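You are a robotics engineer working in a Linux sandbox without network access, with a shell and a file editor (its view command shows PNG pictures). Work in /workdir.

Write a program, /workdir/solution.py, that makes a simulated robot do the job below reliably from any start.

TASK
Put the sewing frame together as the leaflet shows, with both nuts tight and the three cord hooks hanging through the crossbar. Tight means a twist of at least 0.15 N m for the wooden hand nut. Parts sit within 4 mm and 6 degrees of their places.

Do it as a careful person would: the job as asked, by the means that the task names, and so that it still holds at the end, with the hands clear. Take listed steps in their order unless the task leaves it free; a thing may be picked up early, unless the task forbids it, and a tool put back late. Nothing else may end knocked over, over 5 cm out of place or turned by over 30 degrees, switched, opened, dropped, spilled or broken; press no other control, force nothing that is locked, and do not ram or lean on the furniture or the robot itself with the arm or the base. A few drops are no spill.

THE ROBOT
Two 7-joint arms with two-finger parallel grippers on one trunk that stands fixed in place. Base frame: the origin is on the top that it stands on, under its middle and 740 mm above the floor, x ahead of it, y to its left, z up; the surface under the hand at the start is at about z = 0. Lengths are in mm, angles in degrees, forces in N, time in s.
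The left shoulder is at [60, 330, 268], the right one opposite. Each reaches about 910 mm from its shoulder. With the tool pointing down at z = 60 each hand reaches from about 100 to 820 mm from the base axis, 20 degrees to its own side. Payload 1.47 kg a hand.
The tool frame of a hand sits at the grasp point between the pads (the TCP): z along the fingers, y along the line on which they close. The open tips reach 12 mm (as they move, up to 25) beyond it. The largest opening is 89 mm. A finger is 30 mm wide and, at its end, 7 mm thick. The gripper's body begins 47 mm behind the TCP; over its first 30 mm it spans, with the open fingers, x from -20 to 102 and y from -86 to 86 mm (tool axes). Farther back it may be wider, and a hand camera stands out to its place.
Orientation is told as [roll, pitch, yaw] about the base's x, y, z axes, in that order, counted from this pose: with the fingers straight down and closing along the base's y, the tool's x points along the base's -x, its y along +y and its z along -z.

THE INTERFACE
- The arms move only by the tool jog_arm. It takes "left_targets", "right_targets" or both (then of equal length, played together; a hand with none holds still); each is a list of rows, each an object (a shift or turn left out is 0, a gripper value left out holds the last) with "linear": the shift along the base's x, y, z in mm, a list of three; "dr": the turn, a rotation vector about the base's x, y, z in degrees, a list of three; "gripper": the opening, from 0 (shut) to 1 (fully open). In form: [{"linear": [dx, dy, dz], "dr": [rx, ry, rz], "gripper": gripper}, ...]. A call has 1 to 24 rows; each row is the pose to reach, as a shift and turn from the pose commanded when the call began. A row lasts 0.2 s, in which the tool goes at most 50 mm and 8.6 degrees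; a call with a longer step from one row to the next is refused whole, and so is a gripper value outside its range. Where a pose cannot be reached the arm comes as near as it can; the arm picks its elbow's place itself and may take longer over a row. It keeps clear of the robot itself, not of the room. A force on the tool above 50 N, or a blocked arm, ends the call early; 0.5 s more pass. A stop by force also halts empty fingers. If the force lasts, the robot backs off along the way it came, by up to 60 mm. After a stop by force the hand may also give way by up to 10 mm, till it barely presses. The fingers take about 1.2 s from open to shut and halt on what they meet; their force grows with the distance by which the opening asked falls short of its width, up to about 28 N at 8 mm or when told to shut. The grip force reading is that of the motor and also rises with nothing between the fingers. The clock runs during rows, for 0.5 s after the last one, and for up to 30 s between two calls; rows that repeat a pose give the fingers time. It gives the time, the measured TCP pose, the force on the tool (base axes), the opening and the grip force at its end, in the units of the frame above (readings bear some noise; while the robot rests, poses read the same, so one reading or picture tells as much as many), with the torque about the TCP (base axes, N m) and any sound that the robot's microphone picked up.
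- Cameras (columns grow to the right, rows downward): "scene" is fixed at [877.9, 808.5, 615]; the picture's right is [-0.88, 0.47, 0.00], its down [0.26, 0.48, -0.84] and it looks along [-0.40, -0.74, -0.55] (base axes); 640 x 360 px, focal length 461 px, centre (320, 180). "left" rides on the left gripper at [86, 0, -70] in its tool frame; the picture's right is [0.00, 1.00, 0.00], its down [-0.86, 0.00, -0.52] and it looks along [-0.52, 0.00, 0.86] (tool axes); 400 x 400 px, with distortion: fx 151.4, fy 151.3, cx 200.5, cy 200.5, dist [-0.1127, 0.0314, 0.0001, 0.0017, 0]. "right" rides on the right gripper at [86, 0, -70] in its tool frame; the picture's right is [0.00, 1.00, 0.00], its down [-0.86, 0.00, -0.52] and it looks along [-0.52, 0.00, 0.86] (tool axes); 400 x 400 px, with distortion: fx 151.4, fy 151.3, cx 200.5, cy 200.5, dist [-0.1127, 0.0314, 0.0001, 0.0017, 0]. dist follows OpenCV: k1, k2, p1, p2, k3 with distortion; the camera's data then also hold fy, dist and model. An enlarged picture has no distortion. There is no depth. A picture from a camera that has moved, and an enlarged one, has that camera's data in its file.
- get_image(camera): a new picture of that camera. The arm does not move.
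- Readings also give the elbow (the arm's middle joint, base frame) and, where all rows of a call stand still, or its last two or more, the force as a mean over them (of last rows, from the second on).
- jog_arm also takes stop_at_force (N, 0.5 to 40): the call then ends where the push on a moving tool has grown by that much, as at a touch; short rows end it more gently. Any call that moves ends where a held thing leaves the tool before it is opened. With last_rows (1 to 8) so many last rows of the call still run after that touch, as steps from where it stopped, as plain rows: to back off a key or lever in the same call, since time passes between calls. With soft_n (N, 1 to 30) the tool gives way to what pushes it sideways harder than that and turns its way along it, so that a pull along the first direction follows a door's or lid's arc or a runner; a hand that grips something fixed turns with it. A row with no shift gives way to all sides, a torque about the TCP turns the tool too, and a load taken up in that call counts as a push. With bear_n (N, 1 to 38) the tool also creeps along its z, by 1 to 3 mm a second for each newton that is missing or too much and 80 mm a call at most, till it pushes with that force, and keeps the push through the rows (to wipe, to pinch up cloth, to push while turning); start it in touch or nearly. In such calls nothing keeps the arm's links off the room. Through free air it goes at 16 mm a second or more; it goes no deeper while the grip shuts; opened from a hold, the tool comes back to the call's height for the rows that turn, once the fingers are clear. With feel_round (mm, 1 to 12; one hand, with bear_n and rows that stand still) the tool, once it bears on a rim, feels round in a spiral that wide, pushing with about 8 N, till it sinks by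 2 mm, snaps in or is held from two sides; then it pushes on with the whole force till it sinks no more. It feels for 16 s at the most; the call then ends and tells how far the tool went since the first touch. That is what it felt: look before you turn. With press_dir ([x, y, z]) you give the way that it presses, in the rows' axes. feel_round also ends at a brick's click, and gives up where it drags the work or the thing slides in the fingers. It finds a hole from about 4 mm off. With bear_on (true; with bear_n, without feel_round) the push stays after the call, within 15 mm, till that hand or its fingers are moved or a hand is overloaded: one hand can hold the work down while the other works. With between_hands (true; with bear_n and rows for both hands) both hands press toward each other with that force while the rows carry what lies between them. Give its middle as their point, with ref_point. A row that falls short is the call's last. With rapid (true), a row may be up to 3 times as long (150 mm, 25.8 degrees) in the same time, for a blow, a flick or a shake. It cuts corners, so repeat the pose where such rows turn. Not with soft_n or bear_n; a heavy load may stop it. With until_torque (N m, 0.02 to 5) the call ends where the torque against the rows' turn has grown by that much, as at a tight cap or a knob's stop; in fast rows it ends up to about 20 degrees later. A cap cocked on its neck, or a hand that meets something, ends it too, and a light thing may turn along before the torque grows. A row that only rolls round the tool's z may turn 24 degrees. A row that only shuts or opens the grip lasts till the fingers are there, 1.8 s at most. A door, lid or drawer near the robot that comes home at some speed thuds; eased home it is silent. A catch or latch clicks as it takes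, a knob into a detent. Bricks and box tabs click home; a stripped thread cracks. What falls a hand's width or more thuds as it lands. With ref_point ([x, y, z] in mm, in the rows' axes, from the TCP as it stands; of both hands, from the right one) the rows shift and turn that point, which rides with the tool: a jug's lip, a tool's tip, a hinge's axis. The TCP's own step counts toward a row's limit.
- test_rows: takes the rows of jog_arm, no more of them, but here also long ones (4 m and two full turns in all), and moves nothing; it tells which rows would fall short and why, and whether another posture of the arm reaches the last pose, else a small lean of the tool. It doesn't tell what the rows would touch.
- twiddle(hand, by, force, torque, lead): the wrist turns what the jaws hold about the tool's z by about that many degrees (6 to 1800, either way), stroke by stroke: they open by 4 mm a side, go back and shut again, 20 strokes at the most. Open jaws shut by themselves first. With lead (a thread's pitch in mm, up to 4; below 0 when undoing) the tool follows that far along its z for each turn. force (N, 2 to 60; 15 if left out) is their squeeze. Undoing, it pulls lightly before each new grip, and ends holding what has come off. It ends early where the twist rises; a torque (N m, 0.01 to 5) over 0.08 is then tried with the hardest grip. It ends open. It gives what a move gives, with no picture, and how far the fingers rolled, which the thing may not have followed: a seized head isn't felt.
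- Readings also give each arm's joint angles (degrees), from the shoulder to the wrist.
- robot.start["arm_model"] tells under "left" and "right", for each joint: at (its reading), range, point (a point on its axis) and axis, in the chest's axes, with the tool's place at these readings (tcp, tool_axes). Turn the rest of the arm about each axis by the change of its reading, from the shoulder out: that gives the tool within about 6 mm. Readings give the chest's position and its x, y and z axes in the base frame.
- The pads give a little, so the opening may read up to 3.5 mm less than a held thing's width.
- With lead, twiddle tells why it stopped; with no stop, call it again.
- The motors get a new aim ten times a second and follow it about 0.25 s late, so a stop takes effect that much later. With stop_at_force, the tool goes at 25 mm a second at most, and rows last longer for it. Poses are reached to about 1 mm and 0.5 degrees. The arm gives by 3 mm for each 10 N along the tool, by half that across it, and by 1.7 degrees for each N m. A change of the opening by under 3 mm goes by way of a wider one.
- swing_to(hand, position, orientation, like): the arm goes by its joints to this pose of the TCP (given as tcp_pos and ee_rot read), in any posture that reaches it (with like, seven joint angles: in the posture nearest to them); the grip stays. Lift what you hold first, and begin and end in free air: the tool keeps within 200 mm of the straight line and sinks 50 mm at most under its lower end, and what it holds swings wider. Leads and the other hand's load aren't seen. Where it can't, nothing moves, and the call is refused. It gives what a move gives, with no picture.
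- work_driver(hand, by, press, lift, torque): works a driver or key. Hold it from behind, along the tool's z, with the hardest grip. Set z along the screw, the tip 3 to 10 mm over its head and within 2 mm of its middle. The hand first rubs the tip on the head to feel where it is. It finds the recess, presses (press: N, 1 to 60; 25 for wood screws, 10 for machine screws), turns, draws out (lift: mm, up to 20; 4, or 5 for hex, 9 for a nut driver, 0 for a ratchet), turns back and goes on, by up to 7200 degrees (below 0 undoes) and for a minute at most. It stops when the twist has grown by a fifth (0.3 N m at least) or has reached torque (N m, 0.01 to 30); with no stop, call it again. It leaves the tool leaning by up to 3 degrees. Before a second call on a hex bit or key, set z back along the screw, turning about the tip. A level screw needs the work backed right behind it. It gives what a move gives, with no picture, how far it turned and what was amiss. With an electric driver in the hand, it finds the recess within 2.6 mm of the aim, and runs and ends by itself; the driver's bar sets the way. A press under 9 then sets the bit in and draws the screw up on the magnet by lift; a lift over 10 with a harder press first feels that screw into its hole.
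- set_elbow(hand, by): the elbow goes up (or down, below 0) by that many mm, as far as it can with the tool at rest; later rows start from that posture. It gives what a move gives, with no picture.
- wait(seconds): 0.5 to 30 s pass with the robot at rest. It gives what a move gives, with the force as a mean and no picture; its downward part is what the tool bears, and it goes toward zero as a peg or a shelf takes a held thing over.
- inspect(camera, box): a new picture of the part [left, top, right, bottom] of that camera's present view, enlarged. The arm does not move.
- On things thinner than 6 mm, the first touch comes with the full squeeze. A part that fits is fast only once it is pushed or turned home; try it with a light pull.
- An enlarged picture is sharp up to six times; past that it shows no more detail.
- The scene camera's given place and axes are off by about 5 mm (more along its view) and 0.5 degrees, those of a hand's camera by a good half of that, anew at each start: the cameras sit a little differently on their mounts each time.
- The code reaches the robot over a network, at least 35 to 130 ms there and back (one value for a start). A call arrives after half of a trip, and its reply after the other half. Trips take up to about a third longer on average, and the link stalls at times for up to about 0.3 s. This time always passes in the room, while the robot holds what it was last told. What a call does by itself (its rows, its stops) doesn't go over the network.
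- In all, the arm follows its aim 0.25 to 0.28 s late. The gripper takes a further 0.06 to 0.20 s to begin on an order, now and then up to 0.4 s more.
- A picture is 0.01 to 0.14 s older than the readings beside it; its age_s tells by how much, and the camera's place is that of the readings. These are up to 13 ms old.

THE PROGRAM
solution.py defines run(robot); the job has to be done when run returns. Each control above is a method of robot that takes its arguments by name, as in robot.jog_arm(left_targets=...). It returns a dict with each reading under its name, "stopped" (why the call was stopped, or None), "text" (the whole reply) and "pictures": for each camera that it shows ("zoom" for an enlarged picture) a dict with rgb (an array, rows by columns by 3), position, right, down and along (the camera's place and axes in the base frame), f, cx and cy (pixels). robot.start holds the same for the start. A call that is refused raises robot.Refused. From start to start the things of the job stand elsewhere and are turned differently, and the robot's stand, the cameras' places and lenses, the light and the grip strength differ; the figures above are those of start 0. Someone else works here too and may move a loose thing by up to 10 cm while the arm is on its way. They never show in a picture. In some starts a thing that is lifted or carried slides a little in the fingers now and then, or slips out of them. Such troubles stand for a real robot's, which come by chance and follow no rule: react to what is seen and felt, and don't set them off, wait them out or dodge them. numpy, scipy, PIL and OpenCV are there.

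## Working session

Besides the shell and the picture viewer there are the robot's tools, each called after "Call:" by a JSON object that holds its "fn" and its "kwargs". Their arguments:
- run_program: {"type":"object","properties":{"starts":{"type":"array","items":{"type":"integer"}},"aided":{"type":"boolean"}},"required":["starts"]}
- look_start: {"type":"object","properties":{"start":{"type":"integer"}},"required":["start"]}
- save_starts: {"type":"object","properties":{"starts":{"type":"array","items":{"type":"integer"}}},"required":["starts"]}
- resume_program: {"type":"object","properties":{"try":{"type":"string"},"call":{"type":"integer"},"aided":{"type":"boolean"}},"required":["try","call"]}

Start 0 reads:
time: 0.0
left_tcp_pos: [407.8, 383.4, 284.7]
left_ee_rot: [0.0, 0.0, 0.0]
left_contact_force: [0.0, -0.2, 0.4]
left_torque: [0.0, 0.02, -0.01]
left_width: 88.8
left_gripper_force: 0.0
left_joint angles: [80.3, 68.8, -126.5, 126.1, 50.4, 103.6, 122.2]
left_elbow: [143.7, 78.4, 402.0]
right_tcp_pos: [462.5, 12.6, 274.0]
right_ee_rot: [0.0, 0.0, 0.0]
right_contact_force: [0.5, 0.1, 0.1]
right_torque: [0.0, 0.02, 0.01]
right_width: 88.7
right_gripper_force: 0.0
right_joint angles: [30.7, 10.1, 10.6, 97.1, -1.9, 72.9, -138.2]
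right_elbow: [140.4, -268.9, 548.9]
chest position: [0.2, 0.1, 267.9]
chest axes: [[1.0, 0.0, 0.0], [0.0, 1.0, 0.0], [0.0, 0.0, 1.0]]
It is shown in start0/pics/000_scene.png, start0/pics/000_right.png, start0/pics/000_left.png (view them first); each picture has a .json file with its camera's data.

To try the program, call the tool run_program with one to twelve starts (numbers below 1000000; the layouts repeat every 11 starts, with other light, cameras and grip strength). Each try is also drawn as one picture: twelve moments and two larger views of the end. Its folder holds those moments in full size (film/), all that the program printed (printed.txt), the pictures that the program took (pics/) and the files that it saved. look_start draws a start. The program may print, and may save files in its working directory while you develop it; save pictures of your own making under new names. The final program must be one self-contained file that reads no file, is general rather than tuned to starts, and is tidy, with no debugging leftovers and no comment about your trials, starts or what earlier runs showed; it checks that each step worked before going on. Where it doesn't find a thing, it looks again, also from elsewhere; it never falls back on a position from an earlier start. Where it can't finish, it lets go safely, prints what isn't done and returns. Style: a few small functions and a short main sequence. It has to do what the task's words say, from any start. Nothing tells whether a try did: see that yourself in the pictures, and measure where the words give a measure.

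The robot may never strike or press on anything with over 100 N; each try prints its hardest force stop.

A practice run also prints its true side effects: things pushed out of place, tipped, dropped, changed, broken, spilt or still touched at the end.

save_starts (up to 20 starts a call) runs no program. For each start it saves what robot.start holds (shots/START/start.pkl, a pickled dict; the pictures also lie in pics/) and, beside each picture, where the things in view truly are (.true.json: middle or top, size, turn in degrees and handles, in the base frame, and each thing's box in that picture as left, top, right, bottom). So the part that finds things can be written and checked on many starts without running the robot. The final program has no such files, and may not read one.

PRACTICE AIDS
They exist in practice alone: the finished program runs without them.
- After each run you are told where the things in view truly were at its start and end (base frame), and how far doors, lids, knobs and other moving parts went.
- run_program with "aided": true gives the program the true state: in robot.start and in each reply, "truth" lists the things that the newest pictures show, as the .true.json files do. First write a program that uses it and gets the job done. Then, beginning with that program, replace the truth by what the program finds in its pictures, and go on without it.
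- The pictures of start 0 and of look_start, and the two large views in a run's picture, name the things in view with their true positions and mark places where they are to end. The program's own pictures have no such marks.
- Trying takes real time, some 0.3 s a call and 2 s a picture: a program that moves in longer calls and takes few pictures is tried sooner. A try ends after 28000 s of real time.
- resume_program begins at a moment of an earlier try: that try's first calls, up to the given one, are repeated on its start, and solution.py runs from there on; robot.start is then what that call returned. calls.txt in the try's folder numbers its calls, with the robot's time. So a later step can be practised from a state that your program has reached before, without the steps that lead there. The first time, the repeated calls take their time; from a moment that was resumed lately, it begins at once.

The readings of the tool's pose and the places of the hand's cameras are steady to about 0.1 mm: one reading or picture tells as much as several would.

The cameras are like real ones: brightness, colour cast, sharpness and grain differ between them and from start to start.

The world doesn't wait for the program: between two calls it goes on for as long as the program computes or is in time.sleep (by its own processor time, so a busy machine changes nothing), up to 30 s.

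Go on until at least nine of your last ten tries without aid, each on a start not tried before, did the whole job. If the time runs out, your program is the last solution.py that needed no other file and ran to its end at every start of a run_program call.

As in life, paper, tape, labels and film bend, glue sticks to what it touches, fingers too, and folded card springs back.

```bash
cd /workdir; ls -laR . | head -50; cat start0/pics/*.json; nproc; free -g; python3 -V
```

```text
.:
total 16
drwxr-xr-x  4 agent agent 4096 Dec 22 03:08 .
drwxr-xr-x 22 root  root  4096 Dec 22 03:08 ..
drwxr-xr-x  2 agent agent 4096 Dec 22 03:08 pics
drwxr-xr-x  3 agent agent 4096 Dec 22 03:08 start0

./pics:
total 8
drwxr-xr-x 2 agent agent 4096 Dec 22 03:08 .
drwxr-xr-x 4 agent agent 4096 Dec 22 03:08 ..

./start0:
total 12
drwxr-xr-x 3 agent agent 4096 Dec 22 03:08 .
drwxr-xr-x 4 agent agent 4096 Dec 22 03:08 ..
drwxr-xr-x 2 agent agent 4096 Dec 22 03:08 pics

./start0/pics:
total 788
drwxr-xr-x 2 agent agent   4096 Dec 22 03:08 .
drwxr-xr-x 3 agent agent   4096 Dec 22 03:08 ..
-rw-r--r-- 1 agent agent    269 Jan  1  1970 000_left.json
-rw-r--r-- 1 agent agent 215297 Jan  1  1970 000_left.png
-rw-r--r-- 1 agent agent    270 Jan  1  1970 000_right.json
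-rw-r--r-- 1 agent agent 214585 Jan  1  1970 000_right.png
-rw-r--r-- 1 agent agent    195 Jan  1  1970 000_scene.json
-rw-r--r-- 1 agent agent 351436 Jan  1  1970 000_scene.png
{"position": [321.1, 383.9, 354.6], "right": [-0.0005, 1.0, -0.0004], "down": [0.8555, 0.0006, 0.5178], "along": [0.5178, -0.0, -0.8555], "f": 151.4, "cx": 200.5, "cy": 200.5, "fy": 151.3, "dist": [-0.1127, 0.0314, 0.0001, 0.0017, 0], "model": "radial", "age_s": 0.078}{"position": [375.4, 12.7, 343.5], "right": [-0.0014, 1.0, -0.0001], "down": [0.8556, 0.0013, 0.5176], "along": [0.5176, 0.0006, -0.8556], "f": 151.4, "cx": 200.5, "cy": 200.5, "fy": 151.3, "dist": [-0.1127, 0.0314, 0.0001, 0.0017, 0], "model": "radial", "age_s": 0.094}{"position": [877.9, 808.5, 615.0], "right": [-0.8809, 0.4733, 0.0], "down": [0.2587, 0.4816, -0.8373], "along": [-0.3963, -0.7376, -0.5467], "f": 461.2, "cx": 320.0, "cy": 180.0, "age_s": 0.086}2
               total        used        free      shared  buff/cache   available
Mem:               3           0           3           0           0           3
Swap:              0           0           0
Python 3.13.15
```

View /workdir/start0/pics/000_scene.png

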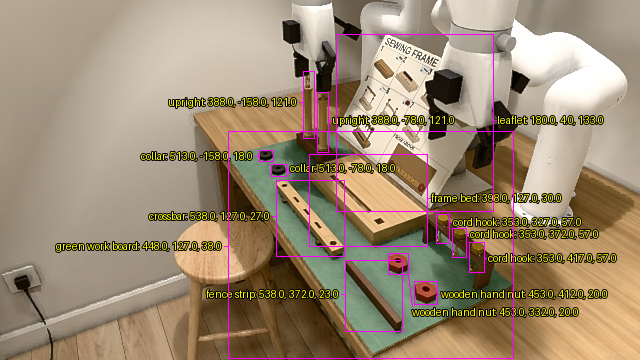

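View /workdir/start0/pics/000_right.png

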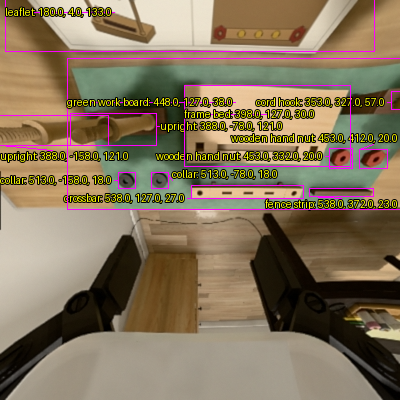

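View /workdir/start0/pics/000_left.png

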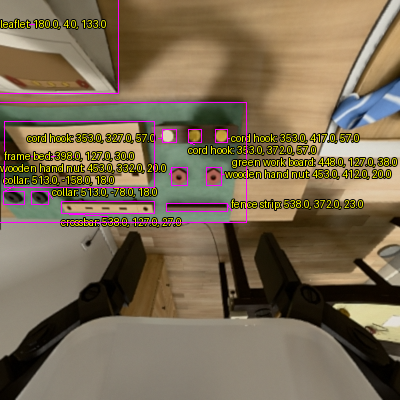

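Call:
{"fn": "save_starts", "kwargs": {"starts": [0,1,2,3,4,5,6,7,8,9,10]}}

```text
shots/0: start.pkl, pics/000_scene.true.json, pics/000_right.true.json, pics/000_left.true.json
shots/1: start.pkl, pics/000_scene.true.json, pics/000_right.true.json, pics/000_left.true.json
shots/2: start.pkl, pics/000_scene.true.json, pics/000_right.true.json, pics/000_left.true.json
shots/3: start.pkl, pics/000_scene.true.json, pics/000_right.true.json, pics/000_left.true.json
shots/4: start.pkl, pics/000_scene.true.json, pics/000_right.true.json, pics/000_left.true.json
shots/5: start.pkl, pics/000_scene.true.json, pics/000_right.true.json, pics/000_left.true.json
shots/6: start.pkl, pics/000_scene.true.json, pics/000_right.true.json, pics/000_left.true.json
shots/7: start.pkl, pics/000_scene.true.json, pics/000_right.true.json, pics/000_left.true.json
shots/8: start.pkl, pics/000_scene.true.json, pics/000_right.true.json, pics/000_left.true.json
shots/9: start.pkl, pics/000_scene.true.json, pics/000_right.true.json, pics/000_left.true.json
shots/10: start.pkl, pics/000_scene.true.json, pics/000_right.true.json, pics/000_left.true.json
```

```bash
cd /workdir; ls -R shots/0; cat shots/0/pics/000_scene.true.json; echo; python3 -c "
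import pickle
d=pickle.load(open('shots/0/start.pkl','rb'))
for k,v in d.items():
    if k=='pictures':
        for c,p in v.items(): print(c,{a:(b.shape if a=='rgb' else b) for a,b in p.items()})
    else: print(k,repr(v))
"
```

```text
shots/0:
pics
start.pkl

shots/0/pics:
000_left.json
000_left.png
000_left.true.json
000_right.json
000_right.png
000_right.true.json
000_scene.json
000_scene.png
000_scene.true.json
{"time_s": 0.0, "things": [{"name": "upright", "centre": [388.0, -158.0, 121.0], "size": [28.0, 28.0, 210.0], "yaw": 90.0, "tilt": 0, "foot_top_z": [16.0, 226.0], "box": [303, 71, 314, 138]}, {"name": "upright", "centre": [388.0, -78.0, 121.0], "size": [28.0, 28.0, 210.0], "yaw": 90.0, "tilt": 0, "foot_top_z": [16.0, 226.0], "box": [317, 92, 328, 152]}, {"name": "collar", "centre": [513.0, -158.0, 18.0], "size": [36.0, 36.0, 11.0], "yaw": 90.0, "tilt": 0, "foot_top_z": [12.0, 23.0], "box": [259, 150, 273, 161]}, {"name": "collar", "centre": [513.0, -78.0, 18.0], "size": [36.0, 36.0, 11.0], "yaw": 90.0, "tilt": 0, "foot_top_z": [12.0, 23.0], "box": [271, 164, 286, 176]}, {"name": "crossbar", "centre": [538.0, 127.0, 27.0], "size": [262.0, 26.0, 14.0], "yaw": 90.0, "tilt": 0, "foot_top_z": [20.0, 34.0], "box": [276, 180, 344, 256]}, {"name": "cord hook", "centre": [353.0, 327.0, 57.0], "size": [20.0, 20.0, 61.0], "yaw": 90.0, "tilt": 0, "foot_top_z": [27.0, 88.0], "box": [436, 214, 449, 243]}, {"name": "cord hook", "centre": [353.0, 372.0, 57.0], "size": [20.0, 20.0, 61.0], "yaw": 90.0, "tilt": 0, "foot_top_z": [27.0, 88.0], "box": [452, 228, 466, 257]}, {"name": "cord hook", "centre": [353.0, 417.0, 57.0], "size": [20.0, 20.0, 61.0], "yaw": 90.0, "tilt": 0, "foot_top_z": [27.0, 88.0], "box": [469, 242, 484, 272]}, {"name": "fence strip", "centre": [538.0, 372.0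, 23.0], "size": [158.0, 12.0, 22.0], "yaw": 90.0, "tilt": 0, "foot_top_z": [12.0, 34.0], "box": [345, 260, 402, 331]}, {"name": "wooden hand nut", "centre": [453.0, 332.0, 20.0], "size": [34.0, 39.0, 16.0], "yaw": 90.0, "tilt": 0, "foot_top_z": [12.0, 28.0], "box": [388, 253, 408, 274]}, {"name": "wooden hand nut", "centre": [453.0, 412.0, 20.0], "size": [34.0, 39.0, 16.0], "yaw": 90.0, "tilt": 0, "foot_top_z": [12.0, 28.0], "box": [414, 281, 437, 304]}, {"name": "frame bed", "centre": [398.0, 127.0, 30.0], "size": [274.0, 130.0, 36.0], "yaw": 90.0, "tilt": 0, "foot_top_z": [12.0, 48.0], "box": [309, 154, 427, 246]}, {"name": "green work board", "centre": [448.0, 127.0, 38.0], "size": [680.0, 300.0, 76.0], "yaw": 90.0, "tilt": 0, "foot_top_z": [0.0, 76.0], "box": [228, 131, 513, 358]}, {"name": "leaflet", "centre": [180.0, 4.0, 133.0], "size": [420.0, 193.0, 265.0], "yaw": 90.0, "tilt": 0, "foot_top_z": [0.0, 265.0], "box": [336, 34, 493, 211]}]}
stopped None
text 'time: 0.0\nleft_tcp_pos: [407.8, 383.4, 284.7]\nleft_ee_rot: [0.0, 0.0, 0.0]\nleft_contact_force: [0.0, -0.2, 0.4]\nleft_torque: [0.0, 0.02, -0.01]\nleft_width: 88.8\nleft_gripper_force: 0.0\nleft_joint angles: [80.3, 68.8, -126.5, 126.1, 50.4, 103.6, 122.2]\nleft_elbow: [143.7, 78.4, 402.0]\nright_tcp_pos: [462.5, 12.6, 274.0]\nright_ee_rot: [0.0, 0.0, 0.0]\nright_contact_force: [0.5, 0.1, 0.1]\nright_torque: [0.0, 0.02, 0.01]\nright_width: 88.7\nright_gripper_force: 0.0\nright_joint angles: [30.7, 10.1, 10.6, 97.1, -1.9, 72.9, -138.2]\nright_elbow: [140.4, -268.9, 548.9]\nchest position: [0.2, 0.1, 267.9]\nchest axes: [[1.0, 0.0, 0.0], [0.0, 1.0, 0.0], [0.0, 0.0, 1.0]]'
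time 0.0
left_tcp_pos [407.8, 383.4, 284.7]
left_ee_rot [0.0, 0.0, 0.0]
left_contact_force [0.0, -0.2, 0.4]
left_torque [0.0, 0.02, -0.01]
left_width 88.8
left_gripper_force 0.0
left_joint angles [80.3, 68.8, -126.5, 126.1, 50.4, 103.6, 122.2]
left_elbow [143.7, 78.4, 402.0]
right_tcp_pos [462.5, 12.6, 274.0]
right_ee_rot [0.0, 0.0, 0.0]
right_contact_force [0.5, 0.1, 0.1]
right_torque [0.0, 0.02, 0.01]
right_width 88.7
right_gripper_force 0.0
right_joint angles [30.7, 10.1, 10.6, 97.1, -1.9, 72.9, -138.2]
right_elbow [140.4, -268.9, 548.9]
chest position [0.2, 0.1, 267.9]
chest axes [[1.0, 0.0, 0.0], [0.0, 1.0, 0.0], [0.0, 0.0, 1.0]]
scene {'position': array([877.9, 808.5, 615. ]), 'right': array([-0.8809,  0.4733,  0.    ]), 'down': array([ 0.2587,  0.4816, -0.8373]), 'along': array([-0.3963, -0.7376, -0.5467]), 'f': 461.2, 'cx': 320.0, 'cy': 180.0, 'age_s': 0.086, 'rgb': (360, 640, 3)}
right {'position': array([375.4,  12.7, 343.5]), 'right': array([-1.4e-03,  1.0e+00, -1.0e-04]), 'down': array([0.8556, 0.0013, 0.5176]), 'along': array([ 5.176e-01,  6.000e-04, -8.556e-01]), 'f': 151.4, 'cx': 200.5, 'cy': 200.5, 'fy': 151.3, 'dist': array([-1.127e-01,  3.140e-02,  1.000e-04,  1.700e-03,  0.000e+00]), 'model': 'radial', 'age_s': 0.094, 'rgb': (400, 400, 3)}
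left {'position': array([321.1, 383.9, 354.6]), 'right': array([-5.e-04,  1.e+00, -4.e-04]), 'down': array([8.555e-01, 6.000e-04, 5.178e-01]), 'along': array([ 0.5178, -0.    , -0.8555]), 'f': 151.4, 'cx': 200.5, 'cy': 200.5, 'fy': 151.3, 'dist': array([-1.127e-01,  3.140e-02,  1.000e-04,  1.700e-03,  0.000e+00]), 'model': 'radial', 'age_s': 0.078, 'rgb': (400, 400, 3)}
arm_model {'left': {'at': [80.35, 68.76, -126.52, 126.14, 50.4, 103.56, 122.23], 'range': [[-175.0, 175.0], [-116.0, 118.0], [-175.0, 175.0], [-3.0, 181.0], [-175.0, 175.0], [-95.0, 178.0], [-175.0, 175.0]], 'point': [[60.0, 330.0, 0.0], [60.0, 330.0, 0.0], [105.8, 60.8, 106.2], [145.5, 79.0, 135.3], [367.4, 319.0, 263.6], [367.4, 319.0, 263.6], [407.9, 383.3, 166.6]], 'axis': [[0.0, 0.0, -1.0], [0.9859, 0.1676, 0.0], [-0.1562, 0.9189, -0.3623], [-0.6355, 0.1873, 0.7491], [-0.5185, -0.8223, -0.2343], [-0.8459, 0.5334, 0.0], [0.0001, 0.0001, 1.0]], 'slides': [False, False, False, False, False, False, False], 'tcp': [407.9, 383.3, 16.8], 'tool_axes': [[-1.0, 0.0001, 0.0001], [0.0001, 1.0, -0.0001], [-0.0001, -0.0001, -1.0]]}, 'right': {'at': [30.74, 10.14, 10.62, 97.12, -1.95, 72.92, -138.23], 'range': [[-175.0, 175.0], [-116.0, 118.0], [-175.0, 175.0], [-3.0, 181.0], [-175.0, 175.0], [-95.0, 178.0], [-175.0, 175.0]], 'point': [[60.0, -330.0, 0.0], [60.0, -330.0, 0.0], [104.3, -303.6, 288.5], [143.0, -269.3, 279.4], [405.9, -38.0, 252.8], [405.9, -38.0, 252.8], [462.6, 12.6, 155.8]], 'axis': [[0.0, 0.0, 1.0], [-0.5112, 0.8595, 0.0], [0.1513, 0.09, 0.9844], [-0.6584, 0.752, 0.0325], [0.7128, 0.6368, -0.2938], [-0.6662, 0.7457, -0.0001], [0.0001, 0.0, -1.0]], 'slides': [False, False, False, False, False, False, False], 'tcp': [462.6, 12.6, 6.0], 'tool_axes': [[-1.0, -0.0001, 0.0], [-0.0001, 1.0, 0.0], [0.0001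, 0.0, -1.0]]}}
```

```bash
cd /workdir; mkdir -p v; python3 -c "
import cv2,numpy as np,json
for s in range(11):
    print('start',s)
    seen={}
    for c in ['scene']:
        for t in json.load(open(f'shots/{s}/pics/000_{c}.true.json'))['things']:
            print('  ',t['name'],t['centre'],t['size'],t['yaw'],t['tilt'],{k:v for k,v in t.items() if k not in ('name','centre','size','yaw','tilt','box','foot_top_z')})
ims=[cv2.imread(f'shots/{s}/pics/000_scene.png') for s in range(11)]
ims.append(ims[0]*0)
cv2.imwrite('v/all.png',np.vstack([np.hstack(ims[i:i+3]) for i in range(0,12,3)]))
cv2.imwrite('v/s0.png',cv2.resize(ims[0][20:360,220:540],None,fx=4,fy=4,interpolation=cv2.INTER_CUBIC))
"
```

```text
start 0
   upright [388.0, -158.0, 121.0] [28.0, 28.0, 210.0] 90.0 0 {}
   upright [388.0, -78.0, 121.0] [28.0, 28.0, 210.0] 90.0 0 {}
   collar [513.0, -158.0, 18.0] [36.0, 36.0, 11.0] 90.0 0 {}
   collar [513.0, -78.0, 18.0] [36.0, 36.0, 11.0] 90.0 0 {}
   crossbar [538.0, 127.0, 27.0] [262.0, 26.0, 14.0] 90.0 0 {}
   cord hook [353.0, 327.0, 57.0] [20.0, 20.0, 61.0] 90.0 0 {}
   cord hook [353.0, 372.0, 57.0] [20.0, 20.0, 61.0] 90.0 0 {}
   cord hook [353.0, 417.0, 57.0] [20.0, 20.0, 61.0] 90.0 0 {}
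   fence strip [538.0, 372.0, 23.0] [158.0, 12.0, 22.0] 90.0 0 {}
   wooden hand nut [453.0, 332.0, 20.0] [34.0, 39.0, 16.0] 90.0 0 {}
   wooden hand nut [453.0, 412.0, 20.0] [34.0, 39.0, 16.0] 90.0 0 {}
   frame bed [398.0, 127.0, 30.0] [274.0, 130.0, 36.0] 90.0 0 {}
   green work board [448.0, 127.0, 38.0] [680.0, 300.0, 76.0] 90.0 0 {}
   leaflet [180.0, 4.0, 133.0] [420.0, 193.0, 265.0] 90.0 0 {}
start 1
   upright [388.0, -358.0, 121.0] [28.0, 28.0, 210.0] 90.0 0 {}
   upright [388.0, -278.0, 121.0] [28.0, 28.0, 210.0] 90.0 0 {}
   collar [513.0, -358.0, 18.0] [36.0, 36.0, 11.0] 90.0 0 {}
   collar [513.0, -278.0, 18.0] [36.0, 36.0, 11.0] 90.0 0 {}
   crossbar [538.0, -73.0, 27.0] [262.0, 26.0, 14.0] 90.0 0 {}
   cord hook [353.0, 127.0, 57.0] [20.0, 20.0, 61.0] 90.0 0 {}
   cord hook [353.0, 172.0, 57.0] [20.0, 20.0, 61.0] 90.0 0 {}
   cord hook [353.0, 217.0, 57.0] [20.0, 20.0, 61.0] 90.0 0 {}
   fence strip [538.0, 172.0, 23.0] [158.0, 12.0, 22.0] 90.0 0 {}
   wooden hand nut [453.0, 132.0, 20.0] [34.0, 39.0, 16.0] 90.0 0 {}
   wooden hand nut [453.0, 212.0, 20.0] [34.0, 39.0, 16.0] 90.0 0 {}
   frame bed [398.0, -73.0, 30.0] [274.0, 130.0, 36.0] 90.0 0 {}
   green work board [448.0, -73.0, 38.0] [680.0, 300.0, 76.0] 90.0 0 {}
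   leaflet [171.0, 26.0, 133.0] [420.0, 193.0, 265.0] 90.0 0 {}
start 2
   upright [388.0, -258.0, 121.0] [28.0, 28.0, 210.0] 90.0 0 {}
   upright [388.0, -178.0, 121.0] [28.0, 28.0, 210.0] 90.0 0 {}
   collar [513.0, -258.0, 18.0] [36.0, 36.0, 11.0] 90.0 0 {}
   collar [513.0, -178.0, 18.0] [36.0, 36.0, 11.0] 90.0 0 {}
   crossbar [538.0, 27.0, 27.0] [262.0, 26.0, 14.0] 90.0 0 {}
   cord hook [353.0, 227.0, 57.0] [20.0, 20.0, 61.0] 90.0 0 {}
   cord hook [353.0, 272.0, 57.0] [20.0, 20.0, 61.0] 90.0 0 {}
   cord hook [353.0, 317.0, 57.0] [20.0, 20.0, 61.0] 90.0 0 {}
   fence strip [538.0, 272.0, 23.0] [158.0, 12.0, 22.0] 90.0 0 {}
   wooden hand nut [453.0, 232.0, 20.0] [34.0, 39.0, 16.0] 90.0 0 {}
   wooden hand nut [453.0, 312.0, 20.0] [34.0, 39.0, 16.0] 90.0 0 {}
   frame bed [398.0, 27.0, 30.0] [274.0, 130.0, 36.0] 90.0 0 {}
   leaflet [171.0, 10.0, 133.0] [420.0, 193.0, 265.0] 87.0 0 {}
   green work board [448.0, 27.0, 38.0] [680.0, 300.0, 76.0] 90.0 0 {}
start 3
   upright [388.0, -258.0, 121.0] [28.0, 28.0, 210.0] 90.0 0 {}
   upright [388.0, -178.0, 121.0] [28.0, 28.0, 210.0] 90.0 0 {}
   collar [513.0, -258.0, 18.0] [36.0, 36.0, 11.0] 90.0 0 {}
   collar [513.0, -178.0, 18.0] [36.0, 36.0, 11.0] 90.0 0 {}
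   crossbar [538.0, 27.0, 27.0] [262.0, 26.0, 14.0] 90.0 0 {}
   cord hook [353.0, 227.0, 57.0] [20.0, 20.0, 61.0] 90.0 0 {}
   cord hook [353.0, 272.0, 57.0] [20.0, 20.0, 61.0] 90.0 0 {}
   cord hook [353.0, 317.0, 57.0] [20.0, 20.0, 61.0] 90.0 0 {}
   fence strip [538.0, 272.0, 23.0] [158.0, 12.0, 22.0] 90.0 0 {}
   wooden hand nut [453.0, 232.0, 20.0] [34.0, 39.0, 16.0] 90.0 0 {}
   wooden hand nut [453.0, 312.0, 20.0] [34.0, 39.0, 16.0] 90.0 0 {}
   frame bed [398.0, 27.0, 30.0] [274.0, 130.0, 36.0] 90.0 0 {}
   leaflet [175.0, 22.0, 133.0] [420.0, 193.0, 265.0] 90.0 0 {}
   green work board [448.0, 27.0, 38.0] [680.0, 300.0, 76.0] 90.0 0 {}
start 4
   upright [388.0, -258.0, 121.0] [28.0, 28.0, 210.0] 90.0 0 {}
   upright [388.0, -178.0, 121.0] [28.0, 28.0, 210.0] 90.0 0 {}
   collar [513.0, -258.0, 18.0] [36.0, 36.0, 11.0] 90.0 0 {}
   collar [513.0, -178.0, 18.0] [36.0, 36.0, 11.0] 90.0 0 {}
   crossbar [538.0, 27.0, 27.0] [262.0, 26.0, 14.0] 90.0 0 {}
   cord hook [353.0, 227.0, 57.0] [20.0, 20.0, 61.0] 90.0 0 {}
   cord hook [353.0, 272.0, 57.0] [20.0, 20.0, 61.0] 90.0 0 {}
   cord hook [353.0, 317.0, 57.0] [20.0, 20.0, 61.0] 90.0 0 {}
   fence strip [538.0, 272.0, 23.0] [158.0, 12.0, 22.0] 90.0 0 {}
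   wooden hand nut [453.0, 232.0, 20.0] [34.0, 39.0, 16.0] 90.0 0 {}
   wooden hand nut [453.0, 312.0, 20.0] [34.0, 39.0, 16.0] 90.0 0 {}
   frame bed [398.0, 27.0, 30.0] [274.0, 130.0, 36.0] 90.0 0 {}
   leaflet [173.0, 7.0, 133.0] [420.0, 193.0, 265.0] 91.0 0 {}
   green work board [448.0, 27.0, 38.0] [680.0, 300.0, 76.0] 90.0 0 {}
start 5
   upright [388.0, -358.0, 121.0] [28.0, 28.0, 210.0] 90.0 0 {}
   upright [388.0, -278.0, 121.0] [28.0, 28.0, 210.0] 90.0 0 {}
   collar [513.0, -358.0, 18.0] [36.0, 36.0, 11.0] 90.0 0 {}
   collar [513.0, -278.0, 18.0] [36.0, 36.0, 11.0] 90.0 0 {}
   crossbar [538.0, -73.0, 27.0] [262.0, 26.0, 14.0] 90.0 0 {}
   cord hook [353.0, 127.0, 57.0] [20.0, 20.0, 61.0] 90.0 0 {}
   cord hook [353.0, 172.0, 57.0] [20.0, 20.0, 61.0] 90.0 0 {}
   cord hook [353.0, 217.0, 57.0] [20.0, 20.0, 61.0] 90.0 0 {}
   fence strip [538.0, 172.0, 23.0] [158.0, 12.0, 22.0] 90.0 0 {}
   wooden hand nut [453.0, 132.0, 20.0] [34.0, 39.0, 16.0] 90.0 0 {}
   wooden hand nut [453.0, 212.0, 20.0] [34.0, 39.0, 16.0] 90.0 0 {}
   leaflet [185.0, 45.0, 133.0] [420.0, 193.0, 265.0] 90.0 0 {}
   frame bed [398.0, -73.0, 30.0] [274.0, 130.0, 36.0] 90.0 0 {}
   green work board [448.0, -73.0, 38.0] [680.0, 300.0, 76.0] 90.0 0 {}
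start 6
   upright [388.0, -258.0, 121.0] [28.0, 28.0, 210.0] 90.0 0 {}
   upright [388.0, -178.0, 121.0] [28.0, 28.0, 210.0] 90.0 0 {}
   collar [513.0, -258.0, 18.0] [36.0, 36.0, 11.0] 90.0 0 {}
   collar [513.0, -178.0, 18.0] [36.0, 36.0, 11.0] 90.0 0 {}
   crossbar [538.0, 27.0, 27.0] [262.0, 26.0, 14.0] 90.0 0 {}
   cord hook [353.0, 227.0, 57.0] [20.0, 20.0, 61.0] 90.0 0 {}
   cord hook [353.0, 272.0, 57.0] [20.0, 20.0, 61.0] 90.0 0 {}
   cord hook [353.0, 317.0, 57.0] [20.0, 20.0, 61.0] 90.0 0 {}
   fence strip [538.0, 272.0, 23.0] [158.0, 12.0, 22.0] 90.0 0 {}
   wooden hand nut [453.0, 232.0, 20.0] [34.0, 39.0, 16.0] 90.0 0 {}
   wooden hand nut [453.0, 312.0, 20.0] [34.0, 39.0, 16.0] 90.0 0 {}
   frame bed [398.0, 27.0, 30.0] [274.0, 130.0, 36.0] 90.0 0 {}
   green work board [448.0, 27.0, 38.0] [680.0, 300.0, 76.0] 90.0 0 {}
   leaflet [168.0, 15.0, 133.0] [420.0, 193.0, 265.0] 93.0 0 {}
start 7
   upright [388.0, -358.0, 121.0] [28.0, 28.0, 210.0] 90.0 0 {}
   upright [388.0, -278.0, 121.0] [28.0, 28.0, 210.0] 90.0 0 {}
   collar [513.0, -358.0, 18.0] [36.0, 36.0, 11.0] 90.0 0 {}
   collar [513.0, -278.0, 18.0] [36.0, 36.0, 11.0] 90.0 0 {}
   crossbar [538.0, -73.0, 27.0] [262.0, 26.0, 14.0] 90.0 0 {}
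   cord hook [353.0, 127.0, 57.0] [20.0, 20.0, 61.0] 90.0 0 {}
   cord hook [353.0, 172.0, 57.0] [20.0, 20.0, 61.0] 90.0 0 {}
   cord hook [353.0, 217.0, 57.0] [20.0, 20.0, 61.0] 90.0 0 {}
   fence strip [538.0, 172.0, 23.0] [158.0, 12.0, 22.0] 90.0 0 {}
   wooden hand nut [453.0, 132.0, 20.0] [34.0, 39.0, 16.0] 90.0 0 {}
   wooden hand nut [453.0, 212.0, 20.0] [34.0, 39.0, 16.0] 90.0 0 {}
   leaflet [161.0, 40.0, 133.0] [420.0, 193.0, 265.0] 89.0 0 {}
   frame bed [398.0, -73.0, 30.0] [274.0, 130.0, 36.0] 90.0 0 {}
   green work board [448.0, -73.0, 38.0] [680.0, 300.0, 76.0] 90.0 0 {}
start 8
   upright [388.0, -358.0, 121.0] [28.0, 28.0, 210.0] 90.0 0 {}
   upright [388.0, -278.0, 121.0] [28.0, 28.0, 210.0] 90.0 0 {}
   collar [513.0, -358.0, 18.0] [36.0, 36.0, 11.0] 90.0 0 {}
   collar [513.0, -278.0, 18.0] [36.0, 36.0, 11.0] 90.0 0 {}
   crossbar [538.0, -73.0, 27.0] [262.0, 26.0, 14.0] 90.0 0 {}
   cord hook [353.0, 127.0, 57.0] [20.0, 20.0, 61.0] 90.0 0 {}
   cord hook [353.0, 172.0, 57.0] [20.0, 20.0, 61.0] 90.0 0 {}
   cord hook [353.0, 217.0, 57.0] [20.0, 20.0, 61.0] 90.0 0 {}
   fence strip [538.0, 172.0, 23.0] [158.0, 12.0, 22.0] 90.0 0 {}
   wooden hand nut [453.0, 132.0, 20.0] [34.0, 39.0, 16.0] 90.0 0 {}
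   wooden hand nut [453.0, 212.0, 20.0] [34.0, 39.0, 16.0] 90.0 0 {}
   frame bed [398.0, -73.0, 30.0] [274.0, 130.0, 36.0] 90.0 0 {}
   green work board [448.0, -73.0, 38.0] [680.0, 300.0, 76.0] 90.0 0 {}
   leaflet [159.0, -23.0, 133.0] [420.0, 193.0, 265.0] 90.0 0 {}
start 9
   upright [388.0, -258.0, 121.0] [28.0, 28.0, 210.0] 90.0 0 {}
   upright [388.0, -178.0, 121.0] [28.0, 28.0, 210.0] 90.0 0 {}
   collar [513.0, -258.0, 18.0] [36.0, 36.0, 11.0] 90.0 0 {}
   collar [513.0, -178.0, 18.0] [36.0, 36.0, 11.0] 90.0 0 {}
   crossbar [538.0, 27.0, 27.0] [262.0, 26.0, 14.0] 90.0 0 {}
   cord hook [353.0, 227.0, 57.0] [20.0, 20.0, 61.0] 90.0 0 {}
   cord hook [353.0, 272.0, 57.0] [20.0, 20.0, 61.0] 90.0 0 {}
   cord hook [353.0, 317.0, 57.0] [20.0, 20.0, 61.0] 90.0 0 {}
   fence strip [538.0, 272.0, 23.0] [158.0, 12.0, 22.0] 90.0 0 {}
   wooden hand nut [453.0, 232.0, 20.0] [34.0, 39.0, 16.0] 90.0 0 {}
   wooden hand nut [453.0, 312.0, 20.0] [34.0, 39.0, 16.0] 90.0 0 {}
   frame bed [398.0, 27.0, 30.0] [274.0, 130.0, 36.0] 90.0 0 {}
   green work board [448.0, 27.0, 38.0] [680.0, 300.0, 76.0] 90.0 0 {}
   leaflet [181.0, 45.0, 133.0] [420.0, 193.0, 265.0] 90.0 0 {}
start 10
   upright [388.0, -158.0, 121.0] [28.0, 28.0, 210.0] 90.0 0 {}
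   upright [388.0, -78.0, 121.0] [28.0, 28.0, 210.0] 90.0 0 {}
   collar [513.0, -158.0, 18.0] [36.0, 36.0, 11.0] 90.0 0 {}
   collar [513.0, -78.0, 18.0] [36.0, 36.0, 11.0] 90.0 0 {}
   crossbar [538.0, 127.0, 27.0] [262.0, 26.0, 14.0] 90.0 0 {}
   cord hook [353.0, 327.0, 57.0] [20.0, 20.0, 61.0] 90.0 0 {}
   cord hook [353.0, 372.0, 57.0] [20.0, 20.0, 61.0] 90.0 0 {}
   cord hook [353.0, 417.0, 57.0] [20.0, 20.0, 61.0] 90.0 0 {}
   fence strip [538.0, 372.0, 23.0] [158.0, 12.0, 22.0] 90.0 0 {}
   wooden hand nut [453.0, 332.0, 20.0] [34.0, 39.0, 16.0] 90.0 0 {}
   wooden hand nut [453.0, 412.0, 20.0] [34.0, 39.0, 16.0] 90.0 0 {}
   frame bed [398.0, 127.0, 30.0] [274.0, 130.0, 36.0] 90.0 0 {}
   green work board [448.0, 127.0, 38.0] [680.0, 300.0, 76.0] 90.0 0 {}
   leaflet [174.0, 23.0, 133.0] [420.0, 193.0, 265.0] 91.0 0 {}
```

View /workdir/v/all.png

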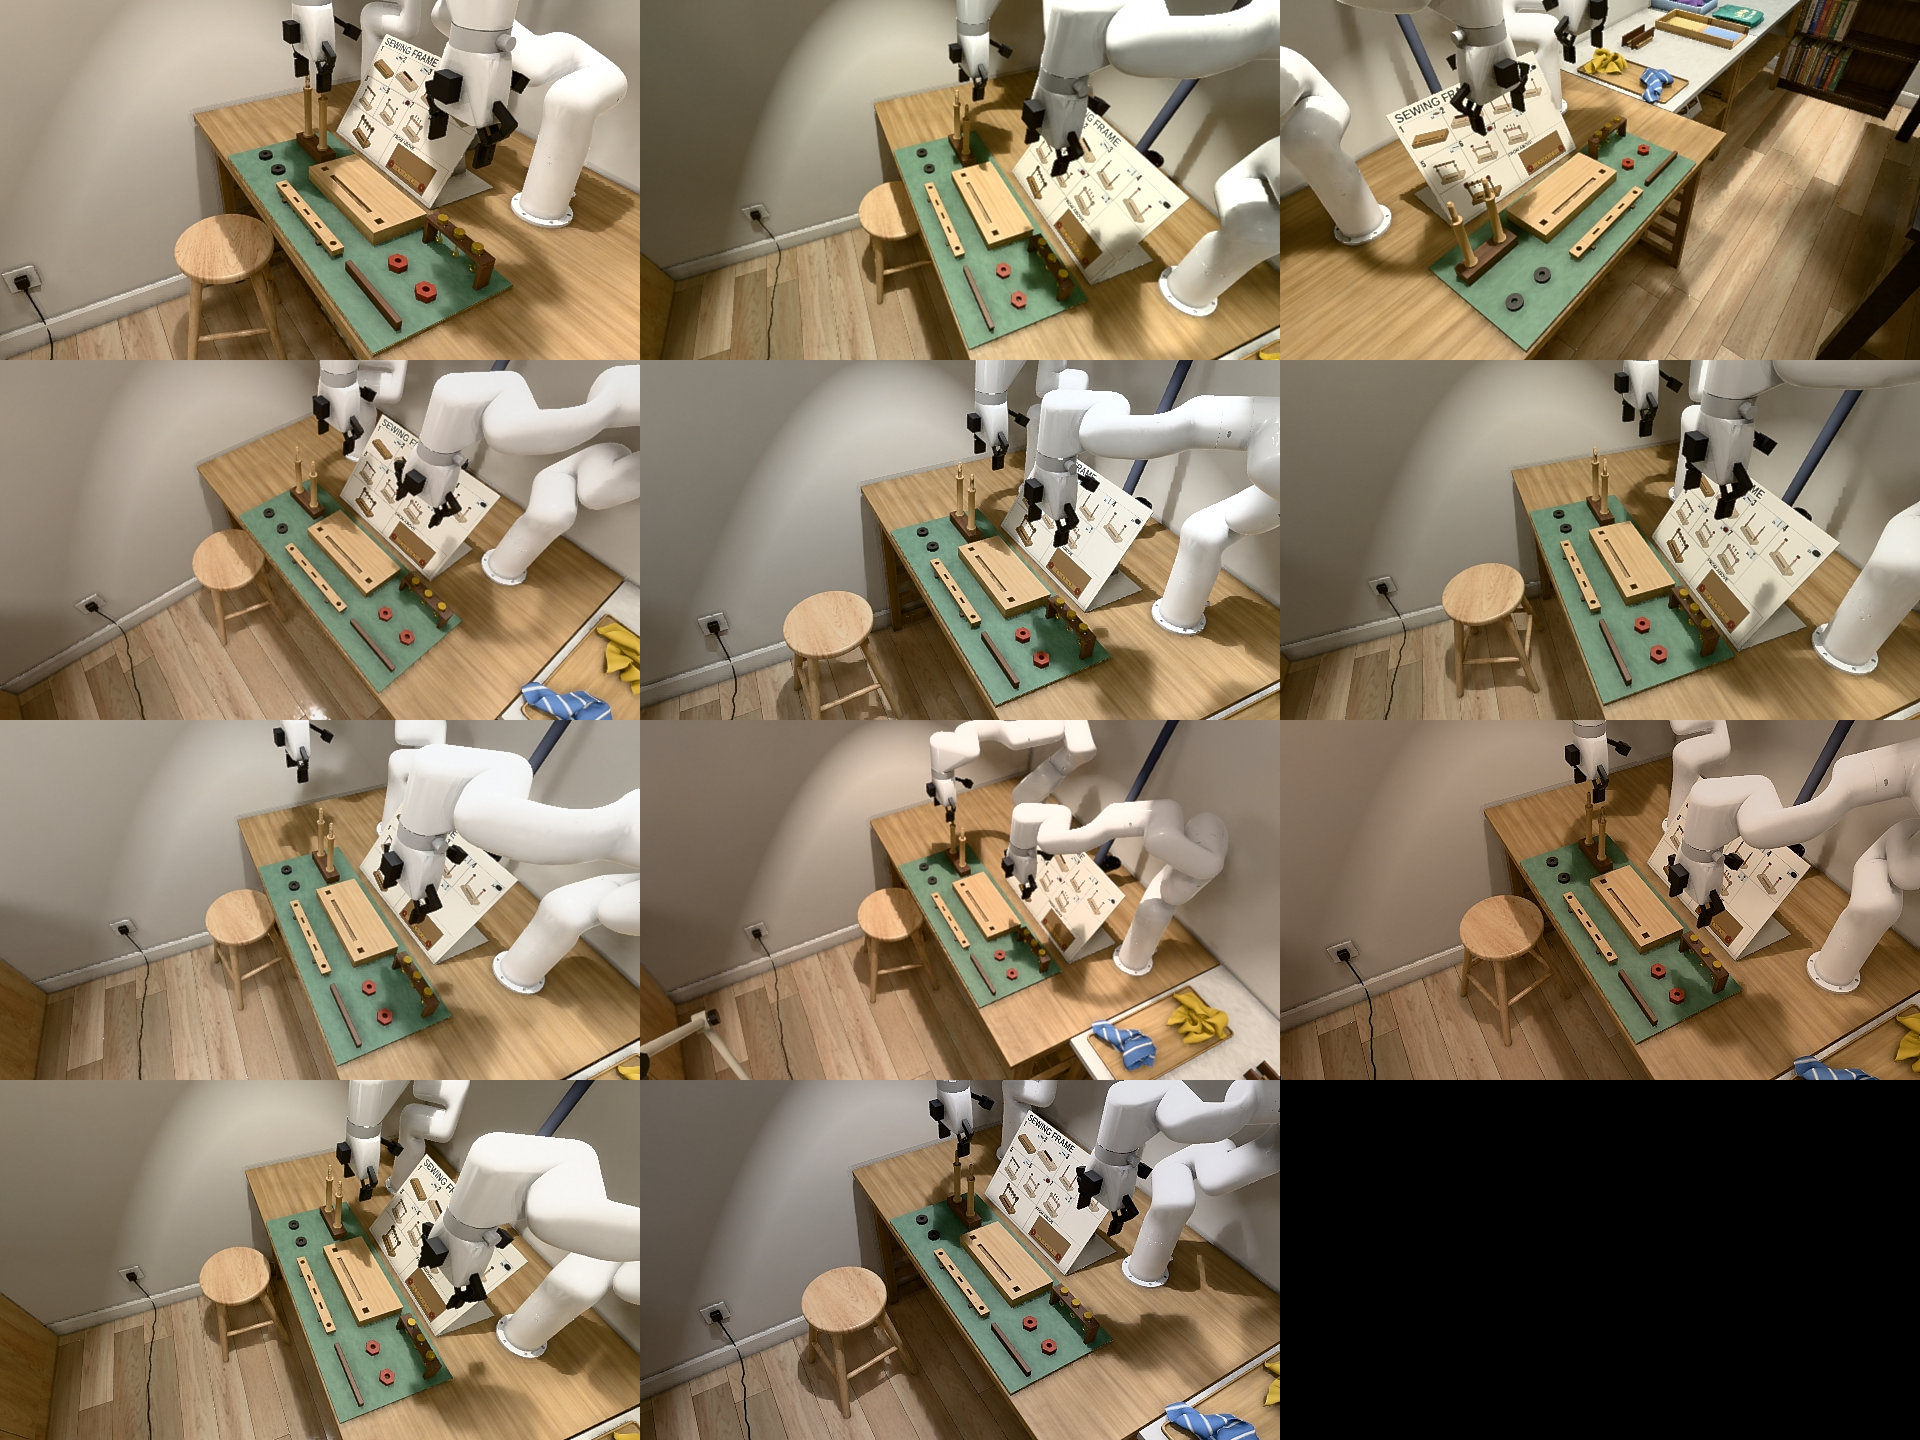

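View /workdir/v/s0.png

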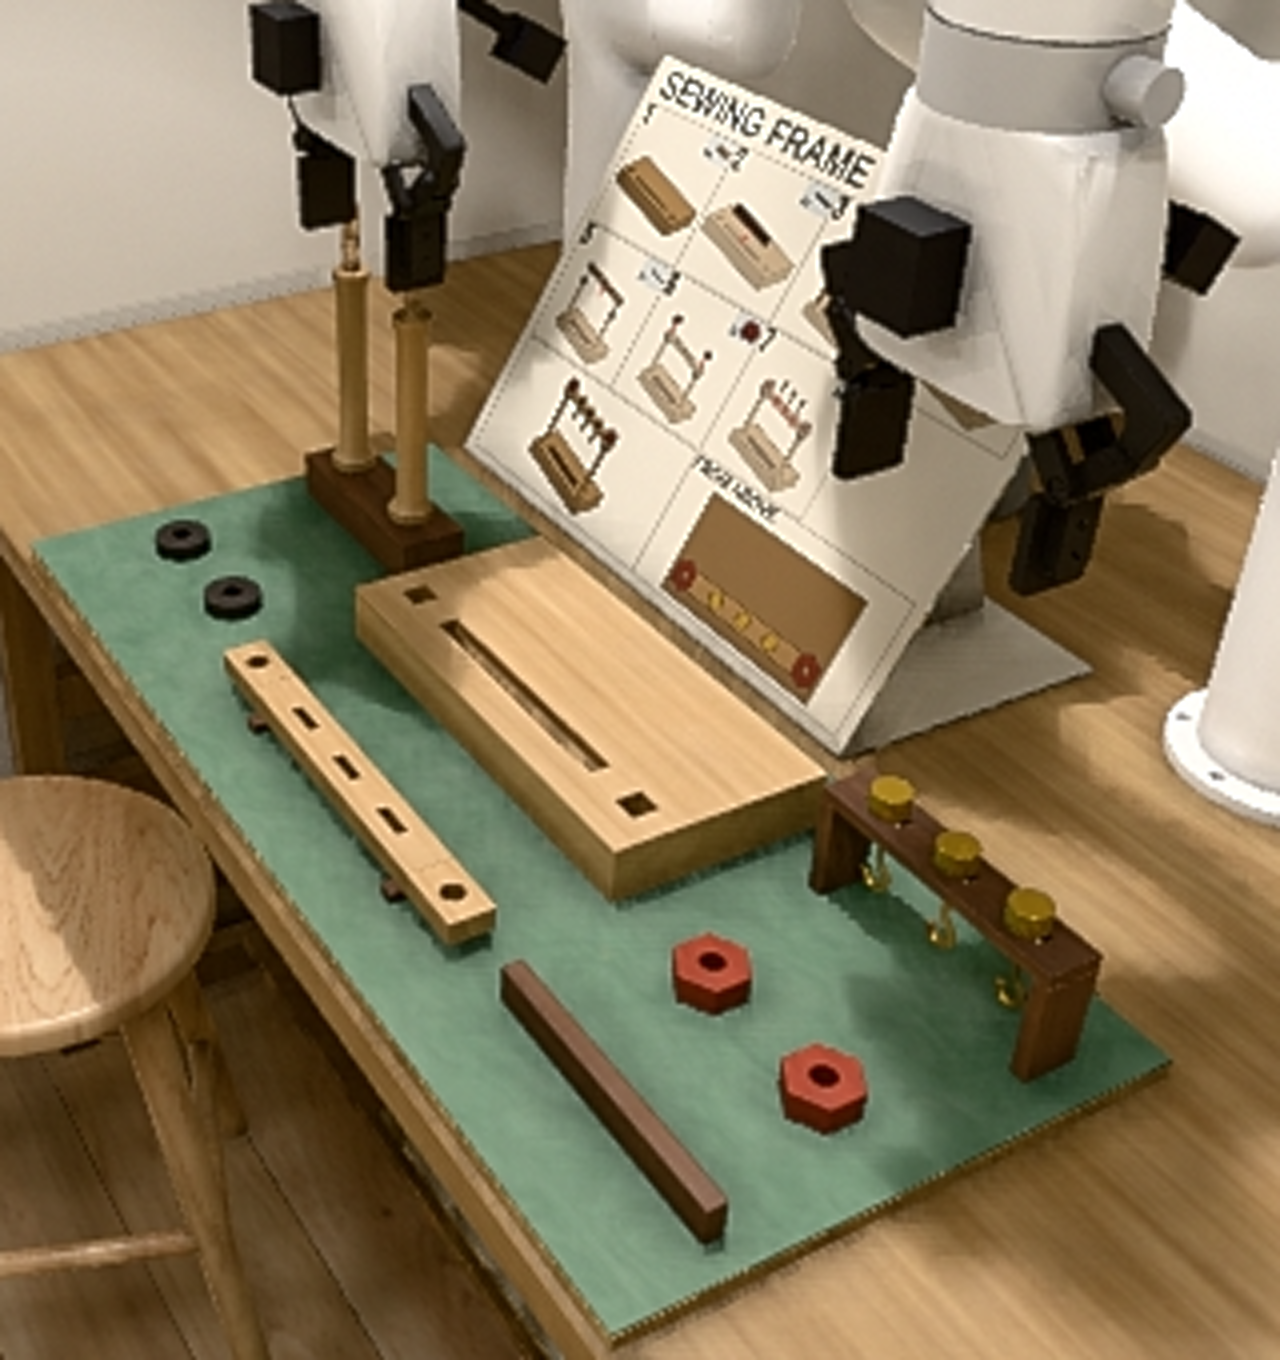

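```bash
cd /workdir; python3 -c "
import pickle
for s in range(11):
    d=pickle.load(open(f'shots/{s}/start.pkl','rb'))
    print(s,d['left_tcp_pos'],d['left_ee_rot'],d['left_joint angles'],d['right_tcp_pos'],d['right_ee_rot'],d['right_joint angles'],d['chest position'])
    print('    ',d['pictures']['scene']['position'],d['pictures']['scene']['f'],d['pictures']['left']['f'],d['pictures']['left']['dist'],d['pictures']['right']['f'], d['pictures']['left']['position']-d['left_tcp_pos'], d['pictures']['left']['along'], d['arm_model']['left']['point'][0])
"
cat > solution.py <<'EOF'
import numpy as np
def run(robot):
    print([a for a in dir(robot) if not a.startswith('_')])
    r=robot.jog_arm(left_targets=[{"linear":[0,30*i,15*i]} for i in range(1,8)],right_targets=[{"linear":[0,-40*i,15*i]} for i in range(1,8)])
    print(r['text']); print(r.keys(), r['pictures'].keys())
    r=robot.inspect(camera='scene',box=[330,25,500,215])
    print(r['text']); print({k:(v.shape if k=='rgb' else v) for k,v in r['pictures']['zoom'].items()})
    r=robot.inspect(camera='scene',box=[350,40,440,110])
    r=robot.inspect(camera='scene',box=[410,60,500,130])
    r=robot.inspect(camera='scene',box=[335,80,425,160])
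    r=robot.inspect(camera='scene',box=[390,110,480,210])
    r=robot.inspect(camera='scene',box=[415,200,505,300])
    r=robot.inspect(camera='scene',box=[280,65,360,170])
    r=robot.inspect(camera='scene',box=[305,150,430,250])
    r=robot.get_image(camera='left')
    print(r['text'],r.keys())
EOF
```

```text
0 [407.8, 383.4, 284.7] [0.0, 0.0, 0.0] [80.3, 68.8, -126.5, 126.1, 50.4, 103.6, 122.2] [462.5, 12.6, 274.0] [0.0, 0.0, 0.0] [30.7, 10.1, 10.6, 97.1, -1.9, 72.9, -138.2] [0.2, 0.1, 267.9]
     [877.9 808.5 615. ] 461.2 151.4 [-1.127e-01  3.140e-02  1.000e-04  1.700e-03  0.000e+00] 151.4 [-86.7   0.5  69.9] [ 0.5178 -0.     -0.8555] [60.0, 330.0, 0.0]
1 [379.9, 95.0, 352.3] [0.0, 0.0, 0.1] [37.9, -15.6, -1.3, 112.7, -0.4, 82.9, -143.3] [386.1, -254.9, 296.8] [0.0, -0.1, 0.0] [73.6, -43.9, -43.7, 130.4, -28.8, 85.1, -138.2] [-0.2, 0.0, 268.0]
     [704.8 496.6 793.3] 348.3 151.4 [-1.127e-01  3.140e-02  1.000e-04  1.700e-03  0.000e+00] 151.4 [-85.5  -0.4  69.7] [ 5.161e-01  5.000e-04 -8.565e-01] [60.0, 330.0, 0.0]
2 [349.7, 176.1, 347.5] [0.1, -0.2, 0.1] [59.5, -32.3, -22.7, 124.2, -12.1, 86.1, -139.1] [376.9, -106.4, 327.3] [0.0, 0.0, 0.0] [47.1, -18.1, -10.1, 118.7, -3.2, 79.1, -141.9] [-0.0, -0.1, 268.1]
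     [ 902.  -486.6  740. ] 396.4 151.4 [-1.127e-01  3.140e-02  1.000e-04  1.700e-03  0.000e+00] 151.4 [-87.   -0.2  69.6] [ 5.201e-01 -2.000e-04 -8.541e-01] [60.0, 330.0, 0.0]
3 [355.7, 163.6, 320.2] [0.0, 0.0, 0.0] [62.8, -31.0, -25.6, 127.3, -13.0, 81.4, -137.5] [380.4, -92.8, 353.7] [0.0, 0.0, 0.0] [46.3, -15.5, -8.3, 112.2, -2.2, 83.2, -141.4] [0.1, -0.1, 268.1]
     [818.2 428.1 871.6] 341.3 151.4 [-1.127e-01  3.140e-02  1.000e-04  1.700e-03  0.000e+00] 151.4 [-85.7   0.8  69.9] [ 5.176e-01 -7.000e-04 -8.557e-01] [60.0, 330.0, 0.0]
4 [409.6, 215.9, 307.7] [0.0, -0.1, 0.1] [83.1, -37.8, -48.6, 123.7, -27.6, 84.2, -135.7] [376.7, -106.6, 312.7] [0.0, 0.0, 0.0] [47.2, -18.1, -10.3, 121.1, -3.3, 76.8, -141.9] [-0.0, 0.1, 267.9]
     [921.1 899.  895.8] 494.5 151.4 [-1.127e-01  3.140e-02  1.000e-04  1.700e-03  0.000e+00] 151.4 [-86.    0.4  70. ] [ 5.190e-01  2.000e-04 -8.547e-01] [60.0, 330.0, 0.0]
5 [362.9, 146.9, 352.6] [0.0, 0.0, 0.0] [61.3, -26.4, -23.0, 119.5, -10.1, 85.2, -138.6] [337.1, -199.3, 348.7] [0.0, 0.0, 0.0] [62.1, -38.1, -25.0, 126.6, -15.1, 88.8, -137.8] [0.1, 0.1, 268.0]
     [722.4 585.1 703.1] 366.9 151.4 [-1.127e-01  3.140e-02  1.000e-04  1.700e-03  0.000e+00] 151.4 [-86.8  -0.6  69.9] [ 5.187e-01  3.000e-04 -8.550e-01] [60.0, 330.0, 0.0]
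6 [408.7, 217.2, 321.3] [0.0, 0.0, 0.1] [92.3, -44.6, -51.4, 120.9, -33.3, 90.6, -129.8] [433.7, -329.9, 321.3] [0.0, 0.0, 0.0] [66.7, -36.8, -49.3, 120.5, -27.1, 86.0, -154.3] [-0.1, 0.1, 268.1]
     [706.9 553.3 802.3] 336.3 151.4 [-1.127e-01  3.140e-02  1.000e-04  1.700e-03  0.000e+00] 151.4 [-85.9  -0.9  69.8] [ 0.5166  0.0013 -0.8562] [60.0, 330.0, 0.0]
7 [382.5, 83.7, 284.2] [0.0, 0.0, 0.0] [58.9, -14.9, -19.2, 122.2, -5.1, 71.9, -138.2] [433.6, -330.0, 284.2] [0.0, 0.0, 0.0] [-61.1, -33.9, 48.6, 126.6, 25.3, 78.5, 156.8] [-0.0, 0.0, 268.2]
     [ 982.1  916.2 1372.2] 494.5 151.4 [-1.127e-01  3.140e-02  1.000e-04  1.700e-03  0.000e+00] 151.4 [-85.6  -0.6  69.9] [ 5.164e-01  6.000e-04 -8.564e-01] [60.0, 330.0, 0.0]
8 [430.2, 170.5, 279.7] [0.0, 0.0, 0.0] [49.9, -15.8, -23.7, 123.3, -6.6, 71.4, -150.9] [447.4, -240.2, 327.3] [0.0, 0.0, 0.0] [88.8, -36.6, -56.1, 115.2, -29.7, 87.7, -139.9] [0.0, -0.1, 268.0]
     [ 929.1  691.9 1014.3] 494.5 151.4 [-1.127e-01  3.140e-02  1.000e-04  1.700e-03  0.000e+00] 151.4 [-86.9  -0.6  70. ] [ 5.169e-01  1.000e-04 -8.560e-01] [60.0, 330.0, 0.0]
9 [376.5, 268.9, 331.7] [0.0, 0.0, 0.0] [71.8, -45.4, -40.3, 126.3, -27.4, 91.2, -139.6] [382.6, -83.9, 287.7] [0.0, 0.0, 0.0] [44.2, -14.1, -6.1, 121.7, -1.6, 72.3, -141.3] [0.0, 0.0, 268.1]
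     [704.6 529.3 843. ] 339.0 151.4 [-1.127e-01  3.140e-02  1.000e-04  1.700e-03  0.000e+00] 151.4 [-85.5   0.6  70. ] [ 5.170e-01  4.000e-04 -8.559e-01] [60.0, 330.0, 0.0]
10 [336.6, 358.7, 345.9] [0.0, 0.0, 0.0] [41.6, -47.6, -29.0, 130.0, -21.1, 93.6, -160.2] [460.7, -41.6, 339.7] [0.0, 0.0, 0.0] [27.9, 3.0, 8.1, 95.0, -0.4, 81.9, -144.0] [0.1, 0.1, 268.0]
     [ 958.9  897.2 1019.2] 494.5 151.4 [-1.127e-01  3.140e-02  1.000e-04  1.700e-03  0.000e+00] 151.4 [-85.7   0.5  70.1] [ 0.5181 -0.     -0.8553] [60.0, 330.0, 0.0]
```

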